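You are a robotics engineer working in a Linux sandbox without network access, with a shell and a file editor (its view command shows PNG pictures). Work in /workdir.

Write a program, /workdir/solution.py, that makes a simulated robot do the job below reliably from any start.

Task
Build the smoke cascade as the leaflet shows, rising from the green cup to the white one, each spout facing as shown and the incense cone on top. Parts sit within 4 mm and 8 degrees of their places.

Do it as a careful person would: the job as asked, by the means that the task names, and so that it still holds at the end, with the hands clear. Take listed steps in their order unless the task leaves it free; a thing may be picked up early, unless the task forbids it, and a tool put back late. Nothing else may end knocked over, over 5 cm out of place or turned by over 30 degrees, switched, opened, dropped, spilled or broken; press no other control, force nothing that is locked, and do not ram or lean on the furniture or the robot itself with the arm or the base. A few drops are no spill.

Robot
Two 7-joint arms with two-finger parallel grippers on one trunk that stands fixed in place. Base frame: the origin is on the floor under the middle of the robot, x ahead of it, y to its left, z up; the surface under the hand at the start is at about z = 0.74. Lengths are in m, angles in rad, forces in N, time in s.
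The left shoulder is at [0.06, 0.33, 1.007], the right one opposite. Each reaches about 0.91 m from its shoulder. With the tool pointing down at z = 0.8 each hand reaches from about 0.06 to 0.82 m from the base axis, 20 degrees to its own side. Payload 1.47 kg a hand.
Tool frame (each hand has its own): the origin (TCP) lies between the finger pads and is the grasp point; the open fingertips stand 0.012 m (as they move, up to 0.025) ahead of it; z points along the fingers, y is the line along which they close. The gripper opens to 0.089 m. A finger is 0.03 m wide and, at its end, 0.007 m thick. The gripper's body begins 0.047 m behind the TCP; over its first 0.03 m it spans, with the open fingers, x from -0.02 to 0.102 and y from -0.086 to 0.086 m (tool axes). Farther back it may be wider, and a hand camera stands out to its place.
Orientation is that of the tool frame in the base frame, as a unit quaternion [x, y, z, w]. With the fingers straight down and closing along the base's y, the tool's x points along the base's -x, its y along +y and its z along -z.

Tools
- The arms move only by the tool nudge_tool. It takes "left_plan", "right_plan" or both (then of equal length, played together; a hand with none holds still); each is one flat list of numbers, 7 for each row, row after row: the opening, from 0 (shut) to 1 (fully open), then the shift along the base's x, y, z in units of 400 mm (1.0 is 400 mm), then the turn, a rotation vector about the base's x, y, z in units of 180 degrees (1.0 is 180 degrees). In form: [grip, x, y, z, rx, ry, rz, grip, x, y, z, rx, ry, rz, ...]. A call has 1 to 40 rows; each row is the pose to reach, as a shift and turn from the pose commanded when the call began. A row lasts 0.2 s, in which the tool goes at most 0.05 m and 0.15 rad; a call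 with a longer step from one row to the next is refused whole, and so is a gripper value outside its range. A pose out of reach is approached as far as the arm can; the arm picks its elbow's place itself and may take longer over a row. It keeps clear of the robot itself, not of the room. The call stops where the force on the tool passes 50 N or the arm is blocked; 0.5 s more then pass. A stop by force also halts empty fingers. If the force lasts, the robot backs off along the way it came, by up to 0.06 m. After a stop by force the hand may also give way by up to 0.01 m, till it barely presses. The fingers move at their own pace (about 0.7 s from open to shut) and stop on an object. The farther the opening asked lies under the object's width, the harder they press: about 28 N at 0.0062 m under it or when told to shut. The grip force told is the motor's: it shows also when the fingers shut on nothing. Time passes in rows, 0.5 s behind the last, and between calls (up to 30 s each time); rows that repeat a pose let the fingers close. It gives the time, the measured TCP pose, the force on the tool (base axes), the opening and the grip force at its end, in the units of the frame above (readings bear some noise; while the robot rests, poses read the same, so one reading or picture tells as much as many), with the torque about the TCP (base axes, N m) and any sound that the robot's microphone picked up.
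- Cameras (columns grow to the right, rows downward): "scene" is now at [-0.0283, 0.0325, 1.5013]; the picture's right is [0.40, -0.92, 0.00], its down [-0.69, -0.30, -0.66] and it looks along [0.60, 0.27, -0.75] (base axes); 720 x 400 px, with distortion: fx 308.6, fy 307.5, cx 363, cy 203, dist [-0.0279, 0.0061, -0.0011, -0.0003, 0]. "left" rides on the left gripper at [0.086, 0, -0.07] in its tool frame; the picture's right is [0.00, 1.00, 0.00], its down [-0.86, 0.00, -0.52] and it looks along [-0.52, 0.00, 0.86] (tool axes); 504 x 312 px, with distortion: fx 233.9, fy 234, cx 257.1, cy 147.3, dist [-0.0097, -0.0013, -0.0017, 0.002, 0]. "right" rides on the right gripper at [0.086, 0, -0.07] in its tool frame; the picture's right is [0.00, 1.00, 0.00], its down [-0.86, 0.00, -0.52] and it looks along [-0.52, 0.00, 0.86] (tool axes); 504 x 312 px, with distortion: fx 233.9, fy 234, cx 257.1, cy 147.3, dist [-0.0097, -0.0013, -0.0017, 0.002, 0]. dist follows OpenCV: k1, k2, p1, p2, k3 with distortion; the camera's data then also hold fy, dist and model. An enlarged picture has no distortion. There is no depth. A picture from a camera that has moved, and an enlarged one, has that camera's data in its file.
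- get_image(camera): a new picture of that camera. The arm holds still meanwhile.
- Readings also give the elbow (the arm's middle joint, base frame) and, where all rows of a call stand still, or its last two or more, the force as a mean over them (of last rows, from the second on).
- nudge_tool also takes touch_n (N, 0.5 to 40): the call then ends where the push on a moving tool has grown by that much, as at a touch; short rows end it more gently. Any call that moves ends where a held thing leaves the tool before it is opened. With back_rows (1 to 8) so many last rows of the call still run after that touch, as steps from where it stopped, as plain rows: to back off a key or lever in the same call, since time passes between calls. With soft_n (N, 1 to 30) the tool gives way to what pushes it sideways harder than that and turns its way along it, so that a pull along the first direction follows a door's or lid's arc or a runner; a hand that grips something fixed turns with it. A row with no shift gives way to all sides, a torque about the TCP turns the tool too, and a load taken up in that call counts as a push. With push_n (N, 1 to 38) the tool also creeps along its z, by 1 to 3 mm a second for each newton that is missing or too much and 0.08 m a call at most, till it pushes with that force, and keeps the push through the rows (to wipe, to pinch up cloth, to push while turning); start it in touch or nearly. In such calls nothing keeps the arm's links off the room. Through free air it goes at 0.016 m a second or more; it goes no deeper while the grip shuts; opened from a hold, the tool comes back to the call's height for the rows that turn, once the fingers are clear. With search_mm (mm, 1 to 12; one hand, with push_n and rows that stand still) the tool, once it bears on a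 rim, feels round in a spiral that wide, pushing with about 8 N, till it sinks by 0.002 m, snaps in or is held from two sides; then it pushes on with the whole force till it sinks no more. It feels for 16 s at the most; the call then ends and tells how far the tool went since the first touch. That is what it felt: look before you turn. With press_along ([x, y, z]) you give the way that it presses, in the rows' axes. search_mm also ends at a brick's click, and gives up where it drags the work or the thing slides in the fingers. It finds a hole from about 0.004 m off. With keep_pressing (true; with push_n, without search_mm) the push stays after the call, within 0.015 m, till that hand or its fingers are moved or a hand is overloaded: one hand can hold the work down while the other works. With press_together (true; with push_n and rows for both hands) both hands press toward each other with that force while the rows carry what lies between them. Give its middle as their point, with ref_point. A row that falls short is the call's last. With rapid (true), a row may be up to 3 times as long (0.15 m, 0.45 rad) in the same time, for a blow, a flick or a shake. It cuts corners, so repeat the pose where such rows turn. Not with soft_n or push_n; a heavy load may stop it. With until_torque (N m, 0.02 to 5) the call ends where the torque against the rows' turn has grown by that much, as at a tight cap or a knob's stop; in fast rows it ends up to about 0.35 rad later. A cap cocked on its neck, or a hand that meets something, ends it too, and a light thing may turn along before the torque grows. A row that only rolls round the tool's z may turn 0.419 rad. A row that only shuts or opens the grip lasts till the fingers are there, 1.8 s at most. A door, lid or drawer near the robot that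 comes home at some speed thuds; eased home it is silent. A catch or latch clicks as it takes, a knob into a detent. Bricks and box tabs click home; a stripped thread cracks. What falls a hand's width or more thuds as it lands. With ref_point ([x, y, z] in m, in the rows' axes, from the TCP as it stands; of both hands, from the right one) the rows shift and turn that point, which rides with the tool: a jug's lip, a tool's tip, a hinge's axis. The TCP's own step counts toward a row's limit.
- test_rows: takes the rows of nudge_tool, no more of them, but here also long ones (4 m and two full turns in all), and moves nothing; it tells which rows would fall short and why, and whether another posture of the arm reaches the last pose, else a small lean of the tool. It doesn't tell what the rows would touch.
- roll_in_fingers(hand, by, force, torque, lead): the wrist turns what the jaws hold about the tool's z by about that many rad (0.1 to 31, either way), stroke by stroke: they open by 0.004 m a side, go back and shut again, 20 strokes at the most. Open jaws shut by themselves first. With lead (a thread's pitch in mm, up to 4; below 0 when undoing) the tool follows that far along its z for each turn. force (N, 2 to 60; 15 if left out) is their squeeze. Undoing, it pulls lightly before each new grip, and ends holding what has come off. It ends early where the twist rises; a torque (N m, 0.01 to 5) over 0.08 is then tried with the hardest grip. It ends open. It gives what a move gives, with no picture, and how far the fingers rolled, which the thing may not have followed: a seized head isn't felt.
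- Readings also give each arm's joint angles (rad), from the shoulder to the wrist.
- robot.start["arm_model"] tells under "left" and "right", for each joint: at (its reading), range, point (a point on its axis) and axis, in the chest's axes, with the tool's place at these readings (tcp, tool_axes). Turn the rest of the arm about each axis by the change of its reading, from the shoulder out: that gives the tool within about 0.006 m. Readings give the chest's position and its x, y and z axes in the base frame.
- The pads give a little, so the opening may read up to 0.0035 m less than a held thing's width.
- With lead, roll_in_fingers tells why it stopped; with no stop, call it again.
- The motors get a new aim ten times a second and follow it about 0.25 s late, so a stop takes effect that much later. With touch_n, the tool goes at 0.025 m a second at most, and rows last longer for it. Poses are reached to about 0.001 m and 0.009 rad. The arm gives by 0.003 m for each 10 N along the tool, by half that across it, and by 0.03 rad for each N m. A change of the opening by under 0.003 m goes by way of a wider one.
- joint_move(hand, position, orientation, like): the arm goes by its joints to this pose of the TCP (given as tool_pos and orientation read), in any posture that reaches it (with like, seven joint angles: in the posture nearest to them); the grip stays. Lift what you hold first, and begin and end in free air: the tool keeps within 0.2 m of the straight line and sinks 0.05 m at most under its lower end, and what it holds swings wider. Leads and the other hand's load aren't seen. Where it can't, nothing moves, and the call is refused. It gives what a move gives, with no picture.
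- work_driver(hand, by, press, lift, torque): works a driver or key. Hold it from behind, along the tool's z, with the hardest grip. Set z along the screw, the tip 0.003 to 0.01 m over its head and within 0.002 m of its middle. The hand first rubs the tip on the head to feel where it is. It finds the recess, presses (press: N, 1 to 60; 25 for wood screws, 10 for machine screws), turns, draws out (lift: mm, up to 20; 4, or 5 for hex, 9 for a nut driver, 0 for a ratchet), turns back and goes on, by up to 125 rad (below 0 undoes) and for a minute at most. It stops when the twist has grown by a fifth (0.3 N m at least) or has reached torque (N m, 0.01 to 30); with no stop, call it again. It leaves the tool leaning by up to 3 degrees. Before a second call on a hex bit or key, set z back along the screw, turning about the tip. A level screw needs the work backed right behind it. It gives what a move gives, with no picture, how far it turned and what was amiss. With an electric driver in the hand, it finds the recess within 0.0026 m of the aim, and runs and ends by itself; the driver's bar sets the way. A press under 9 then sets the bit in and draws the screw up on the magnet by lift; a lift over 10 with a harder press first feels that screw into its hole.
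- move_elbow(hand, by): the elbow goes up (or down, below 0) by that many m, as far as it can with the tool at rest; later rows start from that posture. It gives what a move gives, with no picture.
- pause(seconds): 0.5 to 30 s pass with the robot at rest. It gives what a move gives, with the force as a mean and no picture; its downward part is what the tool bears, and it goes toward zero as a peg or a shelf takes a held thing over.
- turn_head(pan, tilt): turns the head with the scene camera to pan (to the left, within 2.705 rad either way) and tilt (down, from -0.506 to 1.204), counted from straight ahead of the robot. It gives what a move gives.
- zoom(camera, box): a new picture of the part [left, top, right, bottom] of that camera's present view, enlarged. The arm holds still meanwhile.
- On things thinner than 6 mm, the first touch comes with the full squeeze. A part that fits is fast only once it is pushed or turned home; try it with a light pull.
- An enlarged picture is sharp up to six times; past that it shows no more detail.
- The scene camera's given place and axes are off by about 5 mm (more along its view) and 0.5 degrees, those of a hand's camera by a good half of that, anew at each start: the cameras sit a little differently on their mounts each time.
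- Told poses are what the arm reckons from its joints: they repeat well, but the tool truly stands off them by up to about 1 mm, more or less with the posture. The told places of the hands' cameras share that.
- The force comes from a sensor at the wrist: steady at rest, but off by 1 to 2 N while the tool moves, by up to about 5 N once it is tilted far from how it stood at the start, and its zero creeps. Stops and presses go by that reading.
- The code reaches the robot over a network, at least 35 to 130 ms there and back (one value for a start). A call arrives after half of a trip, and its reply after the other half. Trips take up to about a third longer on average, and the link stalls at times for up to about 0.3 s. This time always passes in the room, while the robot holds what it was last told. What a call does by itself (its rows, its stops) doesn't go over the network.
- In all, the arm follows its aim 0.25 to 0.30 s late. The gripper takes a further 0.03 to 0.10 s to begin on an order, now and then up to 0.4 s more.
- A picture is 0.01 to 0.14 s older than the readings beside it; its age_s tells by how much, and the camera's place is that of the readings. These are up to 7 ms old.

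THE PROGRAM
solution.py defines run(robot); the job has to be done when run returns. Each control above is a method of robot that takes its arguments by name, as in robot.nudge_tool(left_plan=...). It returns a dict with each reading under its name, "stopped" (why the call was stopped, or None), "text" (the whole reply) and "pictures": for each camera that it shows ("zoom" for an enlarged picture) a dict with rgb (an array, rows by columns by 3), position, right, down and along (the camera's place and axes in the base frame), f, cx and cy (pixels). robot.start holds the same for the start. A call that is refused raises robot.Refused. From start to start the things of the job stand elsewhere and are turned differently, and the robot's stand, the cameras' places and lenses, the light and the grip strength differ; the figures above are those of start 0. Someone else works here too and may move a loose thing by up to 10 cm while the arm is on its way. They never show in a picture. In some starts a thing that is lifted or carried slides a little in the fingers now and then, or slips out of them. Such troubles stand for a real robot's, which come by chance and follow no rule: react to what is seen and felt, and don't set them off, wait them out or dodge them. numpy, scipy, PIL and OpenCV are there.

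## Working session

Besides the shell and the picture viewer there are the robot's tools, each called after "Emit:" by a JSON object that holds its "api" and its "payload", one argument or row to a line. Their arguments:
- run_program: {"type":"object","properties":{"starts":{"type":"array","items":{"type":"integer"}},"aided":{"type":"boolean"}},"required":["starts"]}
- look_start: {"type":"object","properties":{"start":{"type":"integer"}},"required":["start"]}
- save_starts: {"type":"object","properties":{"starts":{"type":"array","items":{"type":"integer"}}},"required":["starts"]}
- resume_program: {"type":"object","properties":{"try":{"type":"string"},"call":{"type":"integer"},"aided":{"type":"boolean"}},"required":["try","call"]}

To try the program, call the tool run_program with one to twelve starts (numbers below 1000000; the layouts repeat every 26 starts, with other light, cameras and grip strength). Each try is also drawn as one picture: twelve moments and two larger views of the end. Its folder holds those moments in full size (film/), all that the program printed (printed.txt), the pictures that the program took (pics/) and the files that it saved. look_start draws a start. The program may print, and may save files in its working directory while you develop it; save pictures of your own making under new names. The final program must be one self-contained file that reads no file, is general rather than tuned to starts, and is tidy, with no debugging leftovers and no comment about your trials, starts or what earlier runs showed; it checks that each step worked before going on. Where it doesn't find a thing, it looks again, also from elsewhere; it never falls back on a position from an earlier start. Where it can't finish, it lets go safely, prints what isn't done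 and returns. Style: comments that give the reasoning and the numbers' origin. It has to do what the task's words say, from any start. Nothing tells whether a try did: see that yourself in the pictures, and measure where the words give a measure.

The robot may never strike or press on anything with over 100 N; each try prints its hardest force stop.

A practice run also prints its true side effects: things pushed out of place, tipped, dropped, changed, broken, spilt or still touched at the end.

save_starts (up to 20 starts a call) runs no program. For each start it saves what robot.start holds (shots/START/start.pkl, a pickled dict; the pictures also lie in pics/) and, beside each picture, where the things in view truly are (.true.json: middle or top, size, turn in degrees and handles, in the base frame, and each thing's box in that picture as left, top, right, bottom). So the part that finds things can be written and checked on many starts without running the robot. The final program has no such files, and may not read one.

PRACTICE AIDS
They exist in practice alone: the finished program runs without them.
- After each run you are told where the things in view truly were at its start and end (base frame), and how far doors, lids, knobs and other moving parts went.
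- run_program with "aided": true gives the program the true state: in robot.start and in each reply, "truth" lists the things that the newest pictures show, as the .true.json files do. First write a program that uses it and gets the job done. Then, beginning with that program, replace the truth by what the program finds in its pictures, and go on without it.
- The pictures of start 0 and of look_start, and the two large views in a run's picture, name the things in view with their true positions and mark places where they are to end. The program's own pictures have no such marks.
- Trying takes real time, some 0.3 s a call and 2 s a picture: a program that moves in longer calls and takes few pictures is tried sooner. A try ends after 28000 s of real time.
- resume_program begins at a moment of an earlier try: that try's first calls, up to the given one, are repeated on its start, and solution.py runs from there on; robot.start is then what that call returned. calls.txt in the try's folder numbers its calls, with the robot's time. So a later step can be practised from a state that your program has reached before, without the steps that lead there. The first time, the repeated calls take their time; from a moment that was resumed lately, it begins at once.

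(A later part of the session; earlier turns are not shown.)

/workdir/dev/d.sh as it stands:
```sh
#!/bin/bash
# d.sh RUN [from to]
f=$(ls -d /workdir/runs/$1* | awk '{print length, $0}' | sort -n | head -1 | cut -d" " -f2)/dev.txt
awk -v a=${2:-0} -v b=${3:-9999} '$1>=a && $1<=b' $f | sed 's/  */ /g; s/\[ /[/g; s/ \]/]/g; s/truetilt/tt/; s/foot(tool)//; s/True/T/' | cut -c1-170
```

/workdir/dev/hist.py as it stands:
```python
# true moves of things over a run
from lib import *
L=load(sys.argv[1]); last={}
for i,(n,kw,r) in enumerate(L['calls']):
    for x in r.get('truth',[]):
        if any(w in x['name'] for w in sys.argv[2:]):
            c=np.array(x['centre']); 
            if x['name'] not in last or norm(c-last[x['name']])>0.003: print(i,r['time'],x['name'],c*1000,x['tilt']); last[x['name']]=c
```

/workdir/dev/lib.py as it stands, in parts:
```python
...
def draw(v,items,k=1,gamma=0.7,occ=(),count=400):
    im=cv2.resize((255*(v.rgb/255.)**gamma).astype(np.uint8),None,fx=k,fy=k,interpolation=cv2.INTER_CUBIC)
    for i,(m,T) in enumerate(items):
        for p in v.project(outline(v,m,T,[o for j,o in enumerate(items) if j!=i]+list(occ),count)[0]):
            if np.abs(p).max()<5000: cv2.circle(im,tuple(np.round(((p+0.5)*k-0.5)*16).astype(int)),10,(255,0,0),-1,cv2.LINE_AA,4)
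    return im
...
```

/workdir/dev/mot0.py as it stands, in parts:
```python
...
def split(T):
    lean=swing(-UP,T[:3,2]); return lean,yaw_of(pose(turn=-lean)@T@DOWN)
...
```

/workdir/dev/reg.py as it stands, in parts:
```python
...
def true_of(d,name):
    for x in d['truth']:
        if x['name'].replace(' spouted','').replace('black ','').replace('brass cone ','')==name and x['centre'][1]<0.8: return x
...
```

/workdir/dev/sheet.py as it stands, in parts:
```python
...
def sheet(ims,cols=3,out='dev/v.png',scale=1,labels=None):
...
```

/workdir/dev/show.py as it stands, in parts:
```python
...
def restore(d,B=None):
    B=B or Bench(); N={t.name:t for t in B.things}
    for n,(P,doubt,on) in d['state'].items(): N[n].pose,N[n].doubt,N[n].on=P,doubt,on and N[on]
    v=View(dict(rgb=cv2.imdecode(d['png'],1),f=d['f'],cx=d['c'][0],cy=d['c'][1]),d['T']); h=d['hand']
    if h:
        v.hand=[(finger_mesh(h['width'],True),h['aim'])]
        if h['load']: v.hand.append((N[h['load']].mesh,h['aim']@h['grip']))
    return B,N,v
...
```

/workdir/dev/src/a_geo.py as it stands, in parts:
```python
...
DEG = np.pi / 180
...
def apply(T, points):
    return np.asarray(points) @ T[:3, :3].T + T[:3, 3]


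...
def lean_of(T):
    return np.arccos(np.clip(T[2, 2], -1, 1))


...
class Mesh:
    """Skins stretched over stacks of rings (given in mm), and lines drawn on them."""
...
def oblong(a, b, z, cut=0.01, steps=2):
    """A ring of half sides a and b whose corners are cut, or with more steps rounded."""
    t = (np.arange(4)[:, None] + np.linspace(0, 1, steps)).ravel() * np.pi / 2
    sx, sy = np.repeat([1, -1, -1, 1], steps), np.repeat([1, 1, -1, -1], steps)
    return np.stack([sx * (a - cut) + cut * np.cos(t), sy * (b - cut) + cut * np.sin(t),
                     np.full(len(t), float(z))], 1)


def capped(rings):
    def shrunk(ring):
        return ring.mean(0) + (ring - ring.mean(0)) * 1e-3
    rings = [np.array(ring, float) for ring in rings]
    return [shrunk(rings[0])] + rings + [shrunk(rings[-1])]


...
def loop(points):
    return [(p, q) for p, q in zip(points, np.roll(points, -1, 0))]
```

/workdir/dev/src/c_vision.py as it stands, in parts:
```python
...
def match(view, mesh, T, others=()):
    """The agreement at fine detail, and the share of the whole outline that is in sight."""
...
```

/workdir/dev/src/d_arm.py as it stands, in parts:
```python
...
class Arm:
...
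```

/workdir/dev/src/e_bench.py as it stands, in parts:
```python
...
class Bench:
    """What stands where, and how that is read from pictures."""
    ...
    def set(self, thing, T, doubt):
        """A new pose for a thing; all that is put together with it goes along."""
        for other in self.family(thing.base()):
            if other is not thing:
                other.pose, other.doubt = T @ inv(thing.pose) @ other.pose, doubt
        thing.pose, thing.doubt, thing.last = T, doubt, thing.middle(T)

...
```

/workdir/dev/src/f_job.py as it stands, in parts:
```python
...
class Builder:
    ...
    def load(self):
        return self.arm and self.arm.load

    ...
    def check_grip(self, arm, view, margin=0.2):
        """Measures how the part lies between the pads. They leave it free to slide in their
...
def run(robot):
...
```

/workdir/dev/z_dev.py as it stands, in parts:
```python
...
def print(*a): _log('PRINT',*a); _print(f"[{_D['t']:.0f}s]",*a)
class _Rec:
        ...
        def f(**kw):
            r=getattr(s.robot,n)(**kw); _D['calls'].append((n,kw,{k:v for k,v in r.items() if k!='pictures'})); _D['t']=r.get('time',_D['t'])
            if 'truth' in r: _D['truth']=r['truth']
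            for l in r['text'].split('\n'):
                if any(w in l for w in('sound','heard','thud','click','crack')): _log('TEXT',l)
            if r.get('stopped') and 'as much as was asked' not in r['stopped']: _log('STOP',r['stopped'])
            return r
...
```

Emit:
{"api": "run_program", "payload": {
  "starts": [1,4,10,16,19,13],
  "aided": true
}}

```text
start 1: the program ran to its end; ended at 505 s after 362 calls; force stops 0; side effects: none; picture: runs/031_start1/film.png
truly, at the start (base frame, m): black basin middle [0.533, 0.076, 0.753], turned 177.0 degrees; shortest stem middle [0.689, 0.221, 0.773], turned -84.0 degrees; green spouted cup middle [0.474, -0.322, 0.756], turned -121.0 degrees; short stem middle [0.68, 0.312, 0.785], turned -84.0 degrees; yellow spouted cup middle [0.691, 0.082, 0.756], turned -146.0 degrees; long stem middle [0.693, 0.175, 0.797], turned -84.0 degrees; blue spouted cup middle [0.478, -0.15, 0.756], turned -138.0 degrees; longest stem middle [0.684, 0.267, 0.809], turned -84.0 degrees; white spouted cup middle [0.77, 0.301, 0.756], turned -88.0 degrees; brass cone collar middle [0.589, -0.097, 0.753], turned 38.0 degrees; incense cone middle [0.704, -0.149, 0.758], turned -106.0 degrees; raw paste bar middle [0.452, 0.845, 0.746], turned -90.0 degrees; raw paste bar middle [0.405, 0.845, 0.746], turned -90.0 degrees; raw paste bar middle [0.499, 0.845, 0.746], turned -90.0 degrees; raw paste bar middle [0.546, 0.845, 0.746], turned -90.0 degrees; wooden punch middle [0.595, 0.845, 0.756], turned -90.0 degrees
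truly, at the end (base frame, m): black basin middle [0.533, 0.076, 0.753], turned 177.0 degrees; shortest stem middle [0.49, 0.097, 0.773], turned -93.0 degrees; green spouted cup middle [0.49, 0.103, 0.803], turned 87.0 degrees; short stem middle [0.534, 0.094, 0.785], turned -3.0 degrees; yellow spouted cup middle [0.527, 0.095, 0.827], turned 176.0 degrees; long stem middle [0.531, 0.05, 0.797], turned 176.0 degrees; blue spouted cup middle [0.532, 0.057, 0.851], turned 86.0 degrees; longest stem middle [0.575, 0.047, 0.809], turned -3.0 degrees; white spouted cup middle [0.569, 0.048, 0.875], turned 177.0 degrees; brass cone collar middle [0.575, 0.048, 0.89], turned 57.0 degrees; incense cone middle [0.576, 0.049, 0.916], turned -91.0 degrees
[112s] Trying again: the right arm: stopped in row 1 (right hand): the held thing left the tool; the commanded pose is now the measured one.
[505s] The smoke cascade is built.

start 4: the program ran to its end; ended at 427 s after 318 calls; force stops 0; side effects: none; picture: runs/031_start4/film.png
truly, at the start (base frame, m): black basin middle [0.654, 0.03, 0.753], turned -89.0 degrees; shortest stem middle [0.677, 0.256, 0.773], turned -103.0 degrees; green spouted cup middle [0.601, -0.247, 0.756], turned -119.0 degrees; short stem middle [0.698, 0.345, 0.785], turned -103.0 degrees; yellow spouted cup middle [0.468, 0.01, 0.756], turned -93.0 degrees; long stem middle [0.667, 0.211, 0.797], turned -103.0 degrees; blue spouted cup middle [0.57, -0.141, 0.756], turned 161.0 degrees; longest stem middle [0.688, 0.301, 0.809], turned -103.0 degrees; white spouted cup middle [0.581, 0.291, 0.756], turned -24.0 degrees; brass cone collar middle [0.642, -0.364, 0.753], turned -153.0 degrees; incense cone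 middle [0.713, -0.121, 0.758], turned -159.0 degrees; raw paste bar middle [0.452, 0.845, 0.746], turned -90.0 degrees; raw paste bar middle [0.405, 0.845, 0.746], turned -90.0 degrees; raw paste bar middle [0.499, 0.845, 0.746], turned -90.0 degrees; raw paste bar middle [0.546, 0.845, 0.746], turned -90.0 degrees; wooden punch middle [0.595, 0.845, 0.756], turned -90.0 degrees
truly, at the end (base frame, m): black basin middle [0.654, 0.03, 0.753], turned -89.0 degrees; shortest stem middle [0.637, -0.015, 0.773], turned -89.0 degrees; green spouted cup middle [0.631, -0.014, 0.803], turned -179.0 degrees; short stem middle [0.636, 0.029, 0.785], turned -88.0 degrees; yellow spouted cup middle [0.636, 0.023, 0.827], turned -88.0 degrees; long stem middle [0.68, 0.03, 0.797], turned -179.0 degrees; blue spouted cup middle [0.674, 0.03, 0.851], turned -179.0 degrees; longest stem middle [0.68, 0.074, 0.809], turned -89.0 degrees; white spouted cup middle [0.68, 0.068, 0.875], turned -89.0 degrees; brass cone collar middle [0.68, 0.073, 0.89], turned -129.0 degrees; incense cone middle [0.681, 0.074, 0.916], turned -136.0 degrees
[427s] The smoke cascade is built.

start 10: the program ran to its end; ended at 761 s after 516 calls; force stops 0; side effects: none; picture: runs/031_start10/film.png
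truly, at the start (base frame, m): black basin middle [0.497, -0.009, 0.753], turned -179.0 degrees; shortest stem middle [0.471, 0.181, 0.773], turned -79.0 degrees; green spouted cup middle [0.343, -0.058, 0.756], turned 72.0 degrees; short stem middle [0.453, 0.271, 0.785], turned -79.0 degrees; yellow spouted cup middle [0.369, 0.219, 0.756], turned 109.0 degrees; long stem middle [0.48, 0.136, 0.797], turned -79.0 degrees; blue spouted cup middle [0.435, -0.27, 0.756], turned -36.0 degrees; longest stem middle [0.462, 0.226, 0.809], turned -79.0 degrees; white spouted cup middle [0.693, 0.349, 0.756], turned 98.0 degrees; brass cone collar middle [0.296, -0.298, 0.753], turned -179.0 degrees; incense cone middle [0.328, -0.178, 0.758], turned 10.0 degrees; stem holder middle [0.467, 0.204, 0.752], turned -79.0 degrees; leaflet middle [0.708, -0.002, 0.873], turned -92.0 degrees
truly, at the end (base frame, m): black basin middle [0.497, -0.009, 0.753], turned -179.0 degrees; shortest stem middle [0.453, 0.008, 0.773], turned -89.0 degrees; green spouted cup middle [0.453, 0.014, 0.803], turned 93.0 degrees; short stem middle [0.497, 0.009, 0.785], turned -88.0 degrees; yellow spouted cup middle [0.491, 0.009, 0.827], turned -178.0 degrees; long stem middle [0.498, -0.035, 0.797], turned -179.0 degrees; blue spouted cup middle [0.498, -0.029, 0.851], turned 91.0 degrees; longest stem middle [0.542, -0.034, 0.809], turned -89.0 degrees; white spouted cup middle [0.536, -0.035, 0.875], turned -179.0 degrees; brass cone collar middle [0.541, -0.035, 0.89], turned -157.0 degrees; incense cone middle [0.541, -0.035, 0.916], turned 32.0 degrees
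[207s] Trying again: the short stem sticks.
[353s] Trying again: the fingers shut to 0.0 mm on the short stem.
[614s] Trying again: the left arm: stopped in row 5 (left hand): the held thing left the tool; the commanded pose is now the measured one.
[761s] The smoke cascade is built.

start 16: the program ran to its end; ended at 407 s after 316 calls; force stops 0; side effects: none; picture: runs/031_start16/film.png
truly, at the start (base frame, m): black basin middle [0.503, 0.448, 0.753], turned -34.0 degrees; shortest stem middle [0.378, 0.659, 0.773], turned -47.0 degrees; green spouted cup middle [0.658, 0.103, 0.756], turned -71.0 degrees; short stem middle [0.315, 0.726, 0.785], turned -47.0 degrees; yellow spouted cup middle [0.364, 0.352, 0.756], turned 57.0 degrees; long stem middle [0.409, 0.625, 0.797], turned -47.0 degrees; blue spouted cup middle [0.656, 0.342, 0.756], turned -63.0 degrees; longest stem middle [0.346, 0.692, 0.809], turned -47.0 degrees; white spouted cup middle [0.246, 0.659, 0.756], turned 97.0 degrees; brass cone collar middle [0.704, 0.176, 0.753], turned 45.0 degrees; incense cone middle [0.543, 0.234, 0.758], turned 168.0 degrees; stem holder middle [0.362, 0.675, 0.752], turned -47.0 degrees; raw paste bar middle [-0.174, 0.95, 0.746], turned -45.0 degrees; raw paste bar middle [-0.141, 0.984, 0.746], turned -45.0 degrees; wooden punch middle [-0.106, 1.018, 0.756], turned -45.0 degrees; raw paste bar middle [-0.208, 0.917, 0.746], turned -45.0 degrees
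truly, at the end (base frame, m): black basin middle [0.503, 0.447, 0.753], turned -34.0 degrees; shortest stem middle [0.529, 0.408, 0.773], turned -34.0 degrees; green spouted cup middle [0.526, 0.403, 0.803], turned -123.0 degrees; short stem middle [0.492, 0.432, 0.785], turned 146.0 degrees; yellow spouted cup middle [0.498, 0.429, 0.827], turned -34.0 degrees; long stem middle [0.517, 0.469, 0.797], turned 56.0 degrees; blue spouted cup middle [0.514, 0.464, 0.851], turned -123.0 degrees; longest stem middle [0.481, 0.494, 0.809], turned 56.0 degrees; white spouted cup middle [0.486, 0.49, 0.875], turned -34.0 degrees; brass cone collar middle [0.482, 0.494, 0.89], turned 78.0 degrees; incense cone middle [0.483, 0.494, 0.916], turned -159.0 degrees; stem holder middle [0.362, 0.675, 0.752], turned -47.0 degrees
[407s] The smoke cascade is built.

start 19: the program ran to its end; ended at 450 s after 308 calls; force stops 0; side effects: none; picture: runs/031_start19/film.png
truly, at the start (base frame, m): black basin middle [0.499, 0.483, 0.753], turned 54.0 degrees; shortest stem middle [0.413, 0.673, 0.773], turned -46.0 degrees; green spouted cup middle [0.617, 0.137, 0.756], turned -179.0 degrees; short stem middle [0.35, 0.739, 0.785], turned -46.0 degrees; yellow spouted cup middle [0.191, 0.597, 0.756], turned -89.0 degrees; long stem middle [0.445, 0.639, 0.797], turned -46.0 degrees; blue spouted cup middle [0.34, 0.389, 0.756], turned -146.0 degrees; longest stem middle [0.381, 0.706, 0.809], turned -46.0 degrees; white spouted cup middle [0.285, 0.441, 0.756], turned -136.0 degrees; brass cone collar middle [0.612, 0.256, 0.753], turned -19.0 degrees; incense cone middle [0.785, 0.267, 0.758], turned -31.0 degrees
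truly, at the end (base frame, m): black basin middle [0.499, 0.483, 0.753], turned 54.0 degrees; shortest stem middle [0.54, 0.509, 0.773], turned -36.0 degrees; green spouted cup middle [0.545, 0.505, 0.803], turned -36.0 degrees; short stem middle [0.514, 0.473, 0.785], turned 55.0 degrees; yellow spouted cup middle [0.518, 0.478, 0.827], turned 55.0 degrees; long stem middle [0.478, 0.498, 0.797], turned 145.0 degrees; blue spouted cup middle [0.483, 0.495, 0.851], turned -35.0 degrees; longest stem middle [0.453, 0.463, 0.809], turned 54.0 degrees; white spouted cup middle [0.457, 0.468, 0.875], turned 55.0 degrees; brass cone collar middle [0.453, 0.463, 0.89], turned 13.0 degrees; incense cone middle [0.454, 0.463, 0.916], turned 0.0 degrees; stem holder middle [0.397, 0.689, 0.752], turned -46.0 degrees
[450s] The smoke cascade is built.

start 13: the program ran to its end; ended at 505 s after 332 calls; force stops 0; side effects: none; picture: runs/031_start13/film.png
truly, at the start (base frame, m): black basin middle [0.632, 0.025, 0.753], turned -99.0 degrees; shortest stem middle [0.714, 0.228, 0.773], turned -85.0 degrees; green spouted cup middle [0.672, -0.267, 0.756], turned -158.0 degrees; short stem middle [0.706, 0.32, 0.785], turned -85.0 degrees; yellow spouted cup middle [0.637, -0.154, 0.756], turned 85.0 degrees; long stem middle [0.718, 0.182, 0.797], turned -85.0 degrees; blue spouted cup middle [0.686, -0.406, 0.756], turned -172.0 degrees; longest stem middle [0.71, 0.274, 0.809], turned -85.0 degrees; white spouted cup middle [0.571, 0.186, 0.756], turned 119.0 degrees; brass cone collar middle [0.475, -0.169, 0.753], turned -53.0 degrees; incense cone middle [0.781, 0.016, 0.758], turned 59.0 degrees; raw paste bar middle [0.502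, 0.845, 0.746], turned -90.0 degrees; raw paste bar middle [0.455, 0.845, 0.746], turned -90.0 degrees; raw paste bar middle [0.549, 0.845, 0.746], turned -90.0 degrees; raw paste bar middle [0.596, 0.845, 0.746], turned -90.0 degrees; wooden punch middle [0.645, 0.845, 0.756], turned -90.0 degrees
truly, at the end (base frame, m): black basin middle [0.632, 0.025, 0.753], turned -99.0 degrees; shortest stem middle [0.607, -0.015, 0.773], turned -99.0 degrees; green spouted cup middle [0.602, -0.014, 0.803], turned 171.0 degrees; short stem middle [0.614, 0.028, 0.785], turned 81.0 degrees; yellow spouted cup middle [0.614, 0.022, 0.827], turned -99.0 degrees; long stem middle [0.658, 0.021, 0.797], turned -99.0 degrees; blue spouted cup middle [0.652, 0.022, 0.851], turned 171.0 degrees; longest stem middle [0.665, 0.065, 0.809], turned -9.0 degrees; white spouted cup middle [0.664, 0.058, 0.875], turned -99.0 degrees; brass cone collar middle [0.665, 0.065, 0.89], turned -16.0 degrees; incense cone middle [0.665, 0.065, 0.916], turned 71.0 degrees
[505s] The smoke cascade is built.
```

```bash
cd /workdir/dev; ./d.sh 031_start10 160 400 | cut -c1-150 | awk '{ $2=""; print }' | head -50; python3 hist.py 031_start10 "short stem" | head -40 | awk '{printf "%s | ", $0}' | sed 's/short stem//g'
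```

```text
161.9  v25 grip short stem w12.1 m0.58 [1.4 -0. -1.1] [0. 1.3 -0.2] err [-0.9 -0.6 2.9] 0.2 tt 0
161.9  v26 track basin T m0.87 sh0.42 d[-0.3 -0.4] 0.6 err [-0.3 -0.4 1.] 0.6 tt 0
180.3  ease left 2.5 side[-0.6 0.4] 21 18 17 14 13 11 8 6 4 3/2 3/4 3/4 3/4 3/3 3/4
187.7  ease left -0.8 side[-0.7 -0.4] -18 -14 -11 -8 -5 -2 1
188.8  v27 grip short stem w12.1 m0.68 [11.7 -0.3 -0.3] [0.1 10.2 -0.4] err [3.4 0.2 1.4] 0.2 tt 1
188.8  v28 track basin T m0.85 sh0.41 d[-0.1 0.] 0.1 err [-0.4 -0.4 1.] 0.8 tt 0
190.6  v29 grip short stem w12.1 m0.62 [-4.9 0.1 -7.3] [-0.1 -3.1 0.1] err [1.5 -0.2 8.8] 0.9 tt 9
190.6  v30 track basin T m0.86 sh0.43 d[0.1 0.1] 0.1 err [-0.3 -0.4 1.] 0.9 tt 0
198.6  ease left 25.8 side[0.2 1.6] 26/2 26 26 26/4 26/2
203.9  ease left 2.9 side[-0.1 0.9] 3 3 3 3/3 3
207.3  PRINT Trying again: the short stem sticks.
207.3  STATE
209.0  v31 track basin T m0.82 sh0.67 d[0.3 -0.4] -0.5 err [-0. -0.8 1.] 0.4 tt 0
213.4  v32 track basin T m0.78 sh0.62 d[0.6 -0.5] -0.4 err [0.6 -1.3 1.] 0.0 tt 0
213.4  v33 pin short stem False 3.8s lean110 up13.4 err [7.3 -0.5 3.4] -1.6 tt 113 12:0.27 100:0.12 98:0.42 78:0.11 110:0.51 71:0.33 90:0.17 94:0
219.0  v35 track short stem False m0.29 sh0.99 d[-3.3 -24.2] 13.9 err [-25.8 -24.1 40.1] 14.8 tt 113
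223.4  v36 track short stem False m0.49 sh1.00 d[27.4 -30.] -0.9 err [4.9 -29.9 40.1] 0.0 tt 113
224.8  v37 find short stem T 3.9s lean95 err [-1.1 -0.3 2.1] -11.1 tt 113
230.6  v38 track basin T m0.76 sh0.79 d[-0.6 0.5] 0.3 err [-0.1 -0.8 1.] 0.3 tt 0
235.1  v39 track basin T m0.81 sh0.45 d[0.3 0.5] -0.4 err [0.2 -0.4 1.] -0.1 tt 0
235.1  v40 pin short stem T 4.3s lean66 up9.9 err [-0.1 -0.1 1.9] -5.6 tt 113 114:0.71 73:0.46 80:0.41 103:0.51 101:0.52 77:0.51 104:0.52 74:0.50
235.1  PLAN short stem NONE 0.8s
235.1  PLAN green cup left c-7.3 w55 tilt0 post[212.4 1.3] -> [320. -40.] tilt0 lean0 5.0s
248.9  v42 track green cup T m0.80 sh1.00 d[0.2 0.6] -0.5 err [0.1 0. 0.2] 0.4 tt 0
252.9  lower 25.0 left 0.0 F[0.2, 0.0, 0.4] side[0.4 0.4]
263.5  lower 30.0 left 10.2 F[-0.2, 0.2, 0.4] touch side[0. 0.4]
266.4  PLAN short stem right c46.0 w12 tilt0 post[173.2 0.8] -> [393.9 80.] tilt0 lean66 0.7s
285.9  lower 25.0 left -0.7 F[0.3, 0.1, 0.1] side[0.2 0.1]
296.0  lower 30.0 left 10.8 F[0.2, 0.0, -0.1] touch side[0.5 0.1]
302.2  v43 track green cup T m0.79 sh1.00 d[-1.4 -0.2] -0.2 err [-0.7 -0.8 0.2] 0.3 tt 0
302.2  v44 track short stem T m0.74 sh1.00 d[0.4 -6.7] 12.6 err [2.4 -6.7 14.] 13.8 tt 90
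305.0  v45 track basin T m0.85 sh0.98 d[-1.5 0.5] 0.6 err [-1.2 0.3 1.] 0.0 tt 0
309.5  v46 track basin T m0.80 sh0.98 d[1.2 -1.3] -0.6 err [-0. -1. 1.] -0.6 tt 0
309.5  PLAN green cup right c0.0 w55 tilt0 post[113. -1.] 0.0s
313.7  v47 track green cup T m0.79 sh1.00 d[0.6 -0.4] -0.2 err [-0.1 -1.1 0.1] 0.1 tt 0
317.4  lower 25.0 left 0.2 F[0.4, 0.2, 0.1] side[0.4 -0.2]
325.6  v48 grip green cup w55.6 m0.72 [0.1 -0. -0.] [-0. 0.4 0.1] err [0.1 -0.9 0.2] 0.6 tt 0
325.6  v49 track shortest stem T m0.63 sh0.65 d[-0.5 0.3] 0.6 err [-0.6 -0. 0.] 0.0 tt 0
335.6  ease left 0.2 side[0.1 0.] 11 9 7 4 2 0 0/4
336.6  v50 grip green cup w55.3 m0.67 [-0.1 -0. 0.1] [-0. -0.3 -1.9] err [0. -0.7 0.2] -0.1 tt 1
339.8  v51 track basin T m0.66 sh0.28 d[0.1 0.4] 0.2 err [-0.3 0.2 1.] 0.2 tt 0
339.8  v52 track green cup T m0.81 sh1.00 d[0.7 -0.6] 1.5 err [-0.2 -0.9 0.2] -0.3 tt 0
339.8  PLAN short stem right c-1.6 w12 tilt36 post[117.6 -2.] -> [320. -40.] tilt-30 lean0 0.3s
350.6  lower 25.0 left 0.4 F[0.6, 0.0, -0.2] side[-1. -0.1]
353.1  PRINT Trying again: the fingers shut to 0.0 mm on the short stem.
353.1  STATE
357.0  v53 find short stem T 1.6s lean96 err [-3.6 0.5 5.] -0.0 tt 90
364.7  v54 pin short stem T 2.0s lean90 up0.0 err [-0.5 0.7 0.] -0.2 tt 90 89:0.74 90:0.76 90:0.76 90:0.76 90:0.77 90:0.76 53:0.29 90:0.77 90:0.7
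364.7  PLAN short stem right c6.1 w12 tilt-48 post[152.5 1.6] -> [320. -40.] tilt42 lean0 0.4s
374.9  lower 25.0 left 0.1 F[0.8, -0.4, 0.0] side[0.1 -0.5]
0 1.6  [453. 271. 785.] 0 | 109 155.1  [453. 272. 813.] 0 | 110 157.6  [453. 272. 933.] 0 | 111 160.6  [499.  10. 904.] 0 | 112 161.9  [498.  10. 823.] 0 | 114 163.4  [498.   9. 811.] 1 | 115 164.4  [498.   9. 805.] 1 | 117 166.6  [498.   9. 801.] 1 | 119 168.7  [498.   9. 797.] 1 | 121 170.8  [498.   9. 793.] 1 | 123 172.9  [498.   9. 789.] 1 | 124 174.0  [498.   9. 786.] 1 | 132 182.4  [497.   9. 791.] 0 | 133 183.5  [497.   9. 794.] 0 | 134 184.6  [497.   9. 797.] 0 | 135 185.6  [497.   9. 800.] 0 | 136 186.7  [497.   9. 803.] 0 | 137 187.7  [497.   9. 806.] 0 | 138 188.8  [499.   9. 824.] 1 | 140 190.6  [493.   8. 824.] 9 | 142 192.3  [494.   9. 804.] 6 | 150 200.8  [496.   8. 802.] 7 | 154 205.6  [519.   6. 768.] 113 | 192 288.8  [520.   6. 797.] 113 | 193 290.6  [520.   6. 822.] 113 | 194 292.4  [361.  80. 828.] 113 | 195 293.7  [360.  81. 778.] 113 | 196 296.0  [361.  80. 760.] 113 | 197 297.5  [358.  80. 746.] 90 | 251 377.8  [358.  81. 774.] 90 | 252 379.9  [358.  81. 799.] 90 | 253 383.6  [321. -39. 846.] 180 | 254 384.8  [321. -40. 795.] 180 | 255 387.2  [321. -39. 777.] 180 | 270 410.3  [321. -39. 805.] 180 | 271 412.2  [321. -39. 854.] 180 | 272 414.0  [498.   9. 903.] 180 | 273 415.3  [497.   9. 823.] 180 | 275 416.8  [497.   8. 812.] 179 | 276 417.8  [497.   9. 806.] 179 | 
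```

```bash
cd /workdir/dev; cat > q.py <<'E'
from show import *
V=load('031_start10')['vis']; B=Bench(); ims=[]
for i in (25,27):
    d=V[i]; _,N,v=restore(d,B); p=N[d['name']]; E=d['hand']['aim']@d['hand']['grip']
    ims+=[draw(v,[],1.5)]+[draw(v,[(p.mesh,E)],1.5,occ=v.hand[:1])]*(i==25)+[draw(v,[(p.mesh,d['out'])],1.5,occ=v.hand[:1])]
sheet([i[:,230:530] for i in ims],5,'v.png')
E
python3 q.py; ./d.sh 031_start10 140 162 | cut -c1-120
```

```text
 142.0 #102 v22 track basin T m0.77 sh0.20 d[-0.2 0.1] 0.2 err [-0. -0.1 1.] 0.1 tt 0
 142.0 #102 v23 track green cup T m0.82 sh0.97 d[0.5 0.5] -0.8 err [0.1 0.1 0.2] 0.3 tt 0
 142.0 #102 PLAN short stem left c0.8 w12 tilt0 post[130.2 1.2] 0.0s
 148.1 #106 v24 track short stem T m0.82 sh0.51 d[0.2 0.5] 0.0 err [-0.5 1.4 0.] 0.4 tt 0
 152.0 #108 lower 25.0 left 0.3 F[0.2, 0.3, -0.2] side[0.1 -0.5]
 161.9 #114 v25 grip short stem w12.1 m0.58 [1.4 -0. -1.1] [0. 1.3 -0.2] err [-0.9 -0.6 2.9] 0.2 tt 0
 161.9 #114 v26 track basin T m0.87 sh0.42 d[-0.3 -0.4] 0.6 err [-0.3 -0.4 1.] 0.6 tt 0
```

View /workdir/dev/v.png

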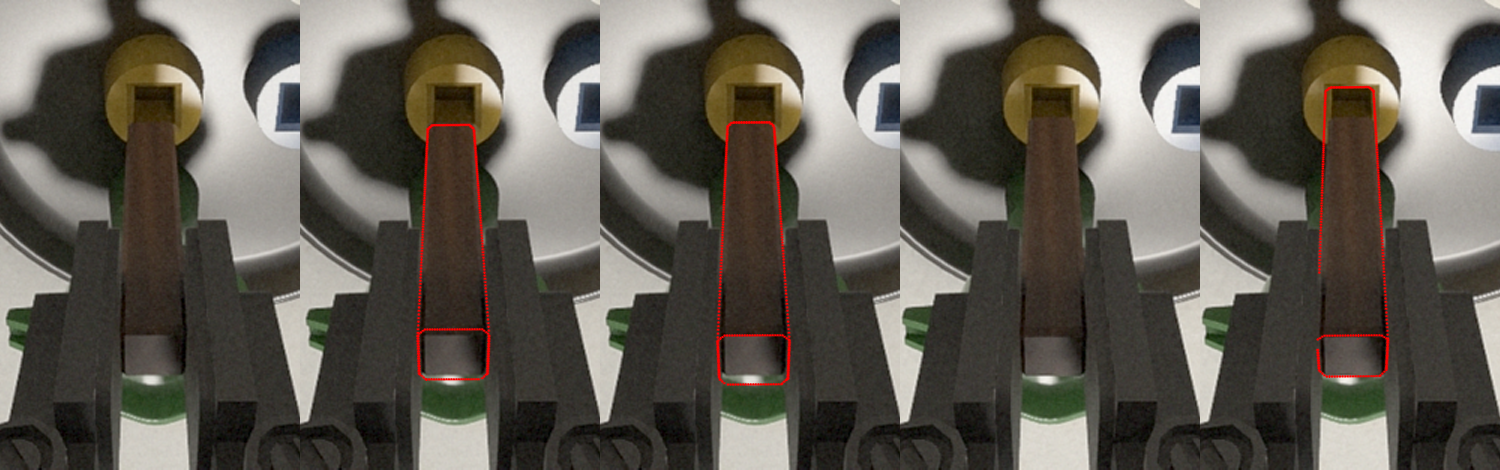

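```bash
cd /workdir/dev; cat > reg3.py <<'E'
# first grip checks of stems under outline variants
from reg import *
def variant(length,k):
    rings = oblong(4.8, 4.8, 0), oblong(6, 6, 1.2, 1.2), oblong(6, 6, length - 1.2, 1.2), oblong(4.8, 4.8, length)
    return Mesh([capped(rings)], {'low':loop(rings[1]) + loop(rings[2]),'none':[],'both':loop(rings[2])+loop(rings[3]),'up':loop(rings[3])}[k])
def two(f):
    L=pickle.load(open(f,'rb')); B=Bench(); out=[]; V=L.get('vis',[]); run=f.split('/')[3]; seen=set()
    for i,d in enumerate(V):
        if d.get('kind')!='grip' or 'stem' not in d['name'] or d['name'] in seen: continue
        seen.add(d['name']); x=true_of(d,d['name'])
        if x is None: continue
        _,N,v=restore(d,B); t=N[d['name']]; h=d['hand']; row=[]
        def err(T): e=h['aim'][:3,:3].T@(apply(T,t.corners.mean(0))-x['centre'])*1000; return [(apply(T,t.corners.mean(0))-x['centre'])[2]*1000,e[0],lean_of(T)/DEG-x['tilt']]
        row.append(err(h['aim']@h['grip'])+[0])
        for k in K:
            t.mesh=variant(t.height*1000,k); a=Arm.__new__(Arm); a.aim,a.grip,a.load=h['aim'],h['grip'],t; a.squeezes=lambda:True; b=Builder.__new__(Builder); b.bench=B
            try: b.check_grip(a,v)
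            except Trouble: pass
            T=a.aim@a.grip; row.append(err(T)+[match(v,t.mesh,T,v.hand[:-1])[0]])
        out.append((f'{run[1:3]}/{run[-2:]}:{i}',np.array(row)))
    return out
K=['low','none','both','up']
if __name__=='__main__':
    fs=[f for p in sys.argv[1:] for f in sorted(glob.glob(f'/workdir/runs/{p}*/log.pkl'))]
    R=[r for o in Pool(2).map(two,fs,1) for r in o]; A=np.array([r[1] for r in R]); print(len(R))
    for j,k in enumerate(['taken']+K):
        a=A[:,j]; print(k,'z mean/sd/95/max',np.r_[a[:,0].mean(),a[:,0].std(),np.percentile(abs(a[:,0]),[95,100])],'x',np.r_[a[:,1].mean(),a[:,1].std()],'lean',np.percentile(abs(a[:,2]),[50,95,100]),'m',np.percentile(a[:,3],[0,5,50]),[f'{r[0]}({r[1][j,0]:.1f})' for r in R if abs(r[1][j,0])>2.2])
E
export OMP_NUM_THREADS=1 OPENBLAS_NUM_THREADS=1; time python3 reg3.py 019 02[0-4] 029 030 031
```

```text
100
taken z mean/sd/95/max [0.18 0.78 1.41 4.16] x [-1.33  0.8 ] lean [0.23 0.89 0.96] m [0. 0. 0.] ['20/36:24(2.3)', '21/37:12(2.6)', '24/48:34(4.2)']
low z mean/sd/95/max [0.63 0.79 2.04 3.72] x [-1.06  0.8 ] lean [0.5  1.23 2.63] m [0.55 0.64 0.76] ['21/48:27(2.5)', '24/48:34(3.7)', '31/10:25(2.9)']
none z mean/sd/95/max [0.65 0.74 1.81 3.58] x [-1.05  0.78] lean [0.49 1.26 2.7 ] m [0.58 0.7  0.81] ['21/48:27(2.6)', '24/48:34(3.6)']
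both z mean/sd/95/max [0.65 0.79 1.86 3.63] x [-1.04  0.83] lean [0.52 1.24 3.82] m [0.59 0.64 0.73] ['21/44:14(3.0)', '21/48:27(2.6)', '24/48:34(3.6)']
up z mean/sd/95/max [0.7  0.77 1.89 3.58] x [-1.04  0.81] lean [0.52 1.24 2.7 ] m [0.65 0.66 0.76] ['21/44:14(3.2)', '21/48:27(2.6)', '24/48:34(3.6)']
real	0m24.237s
user	0m44.853s
sys	0m1.353s
```

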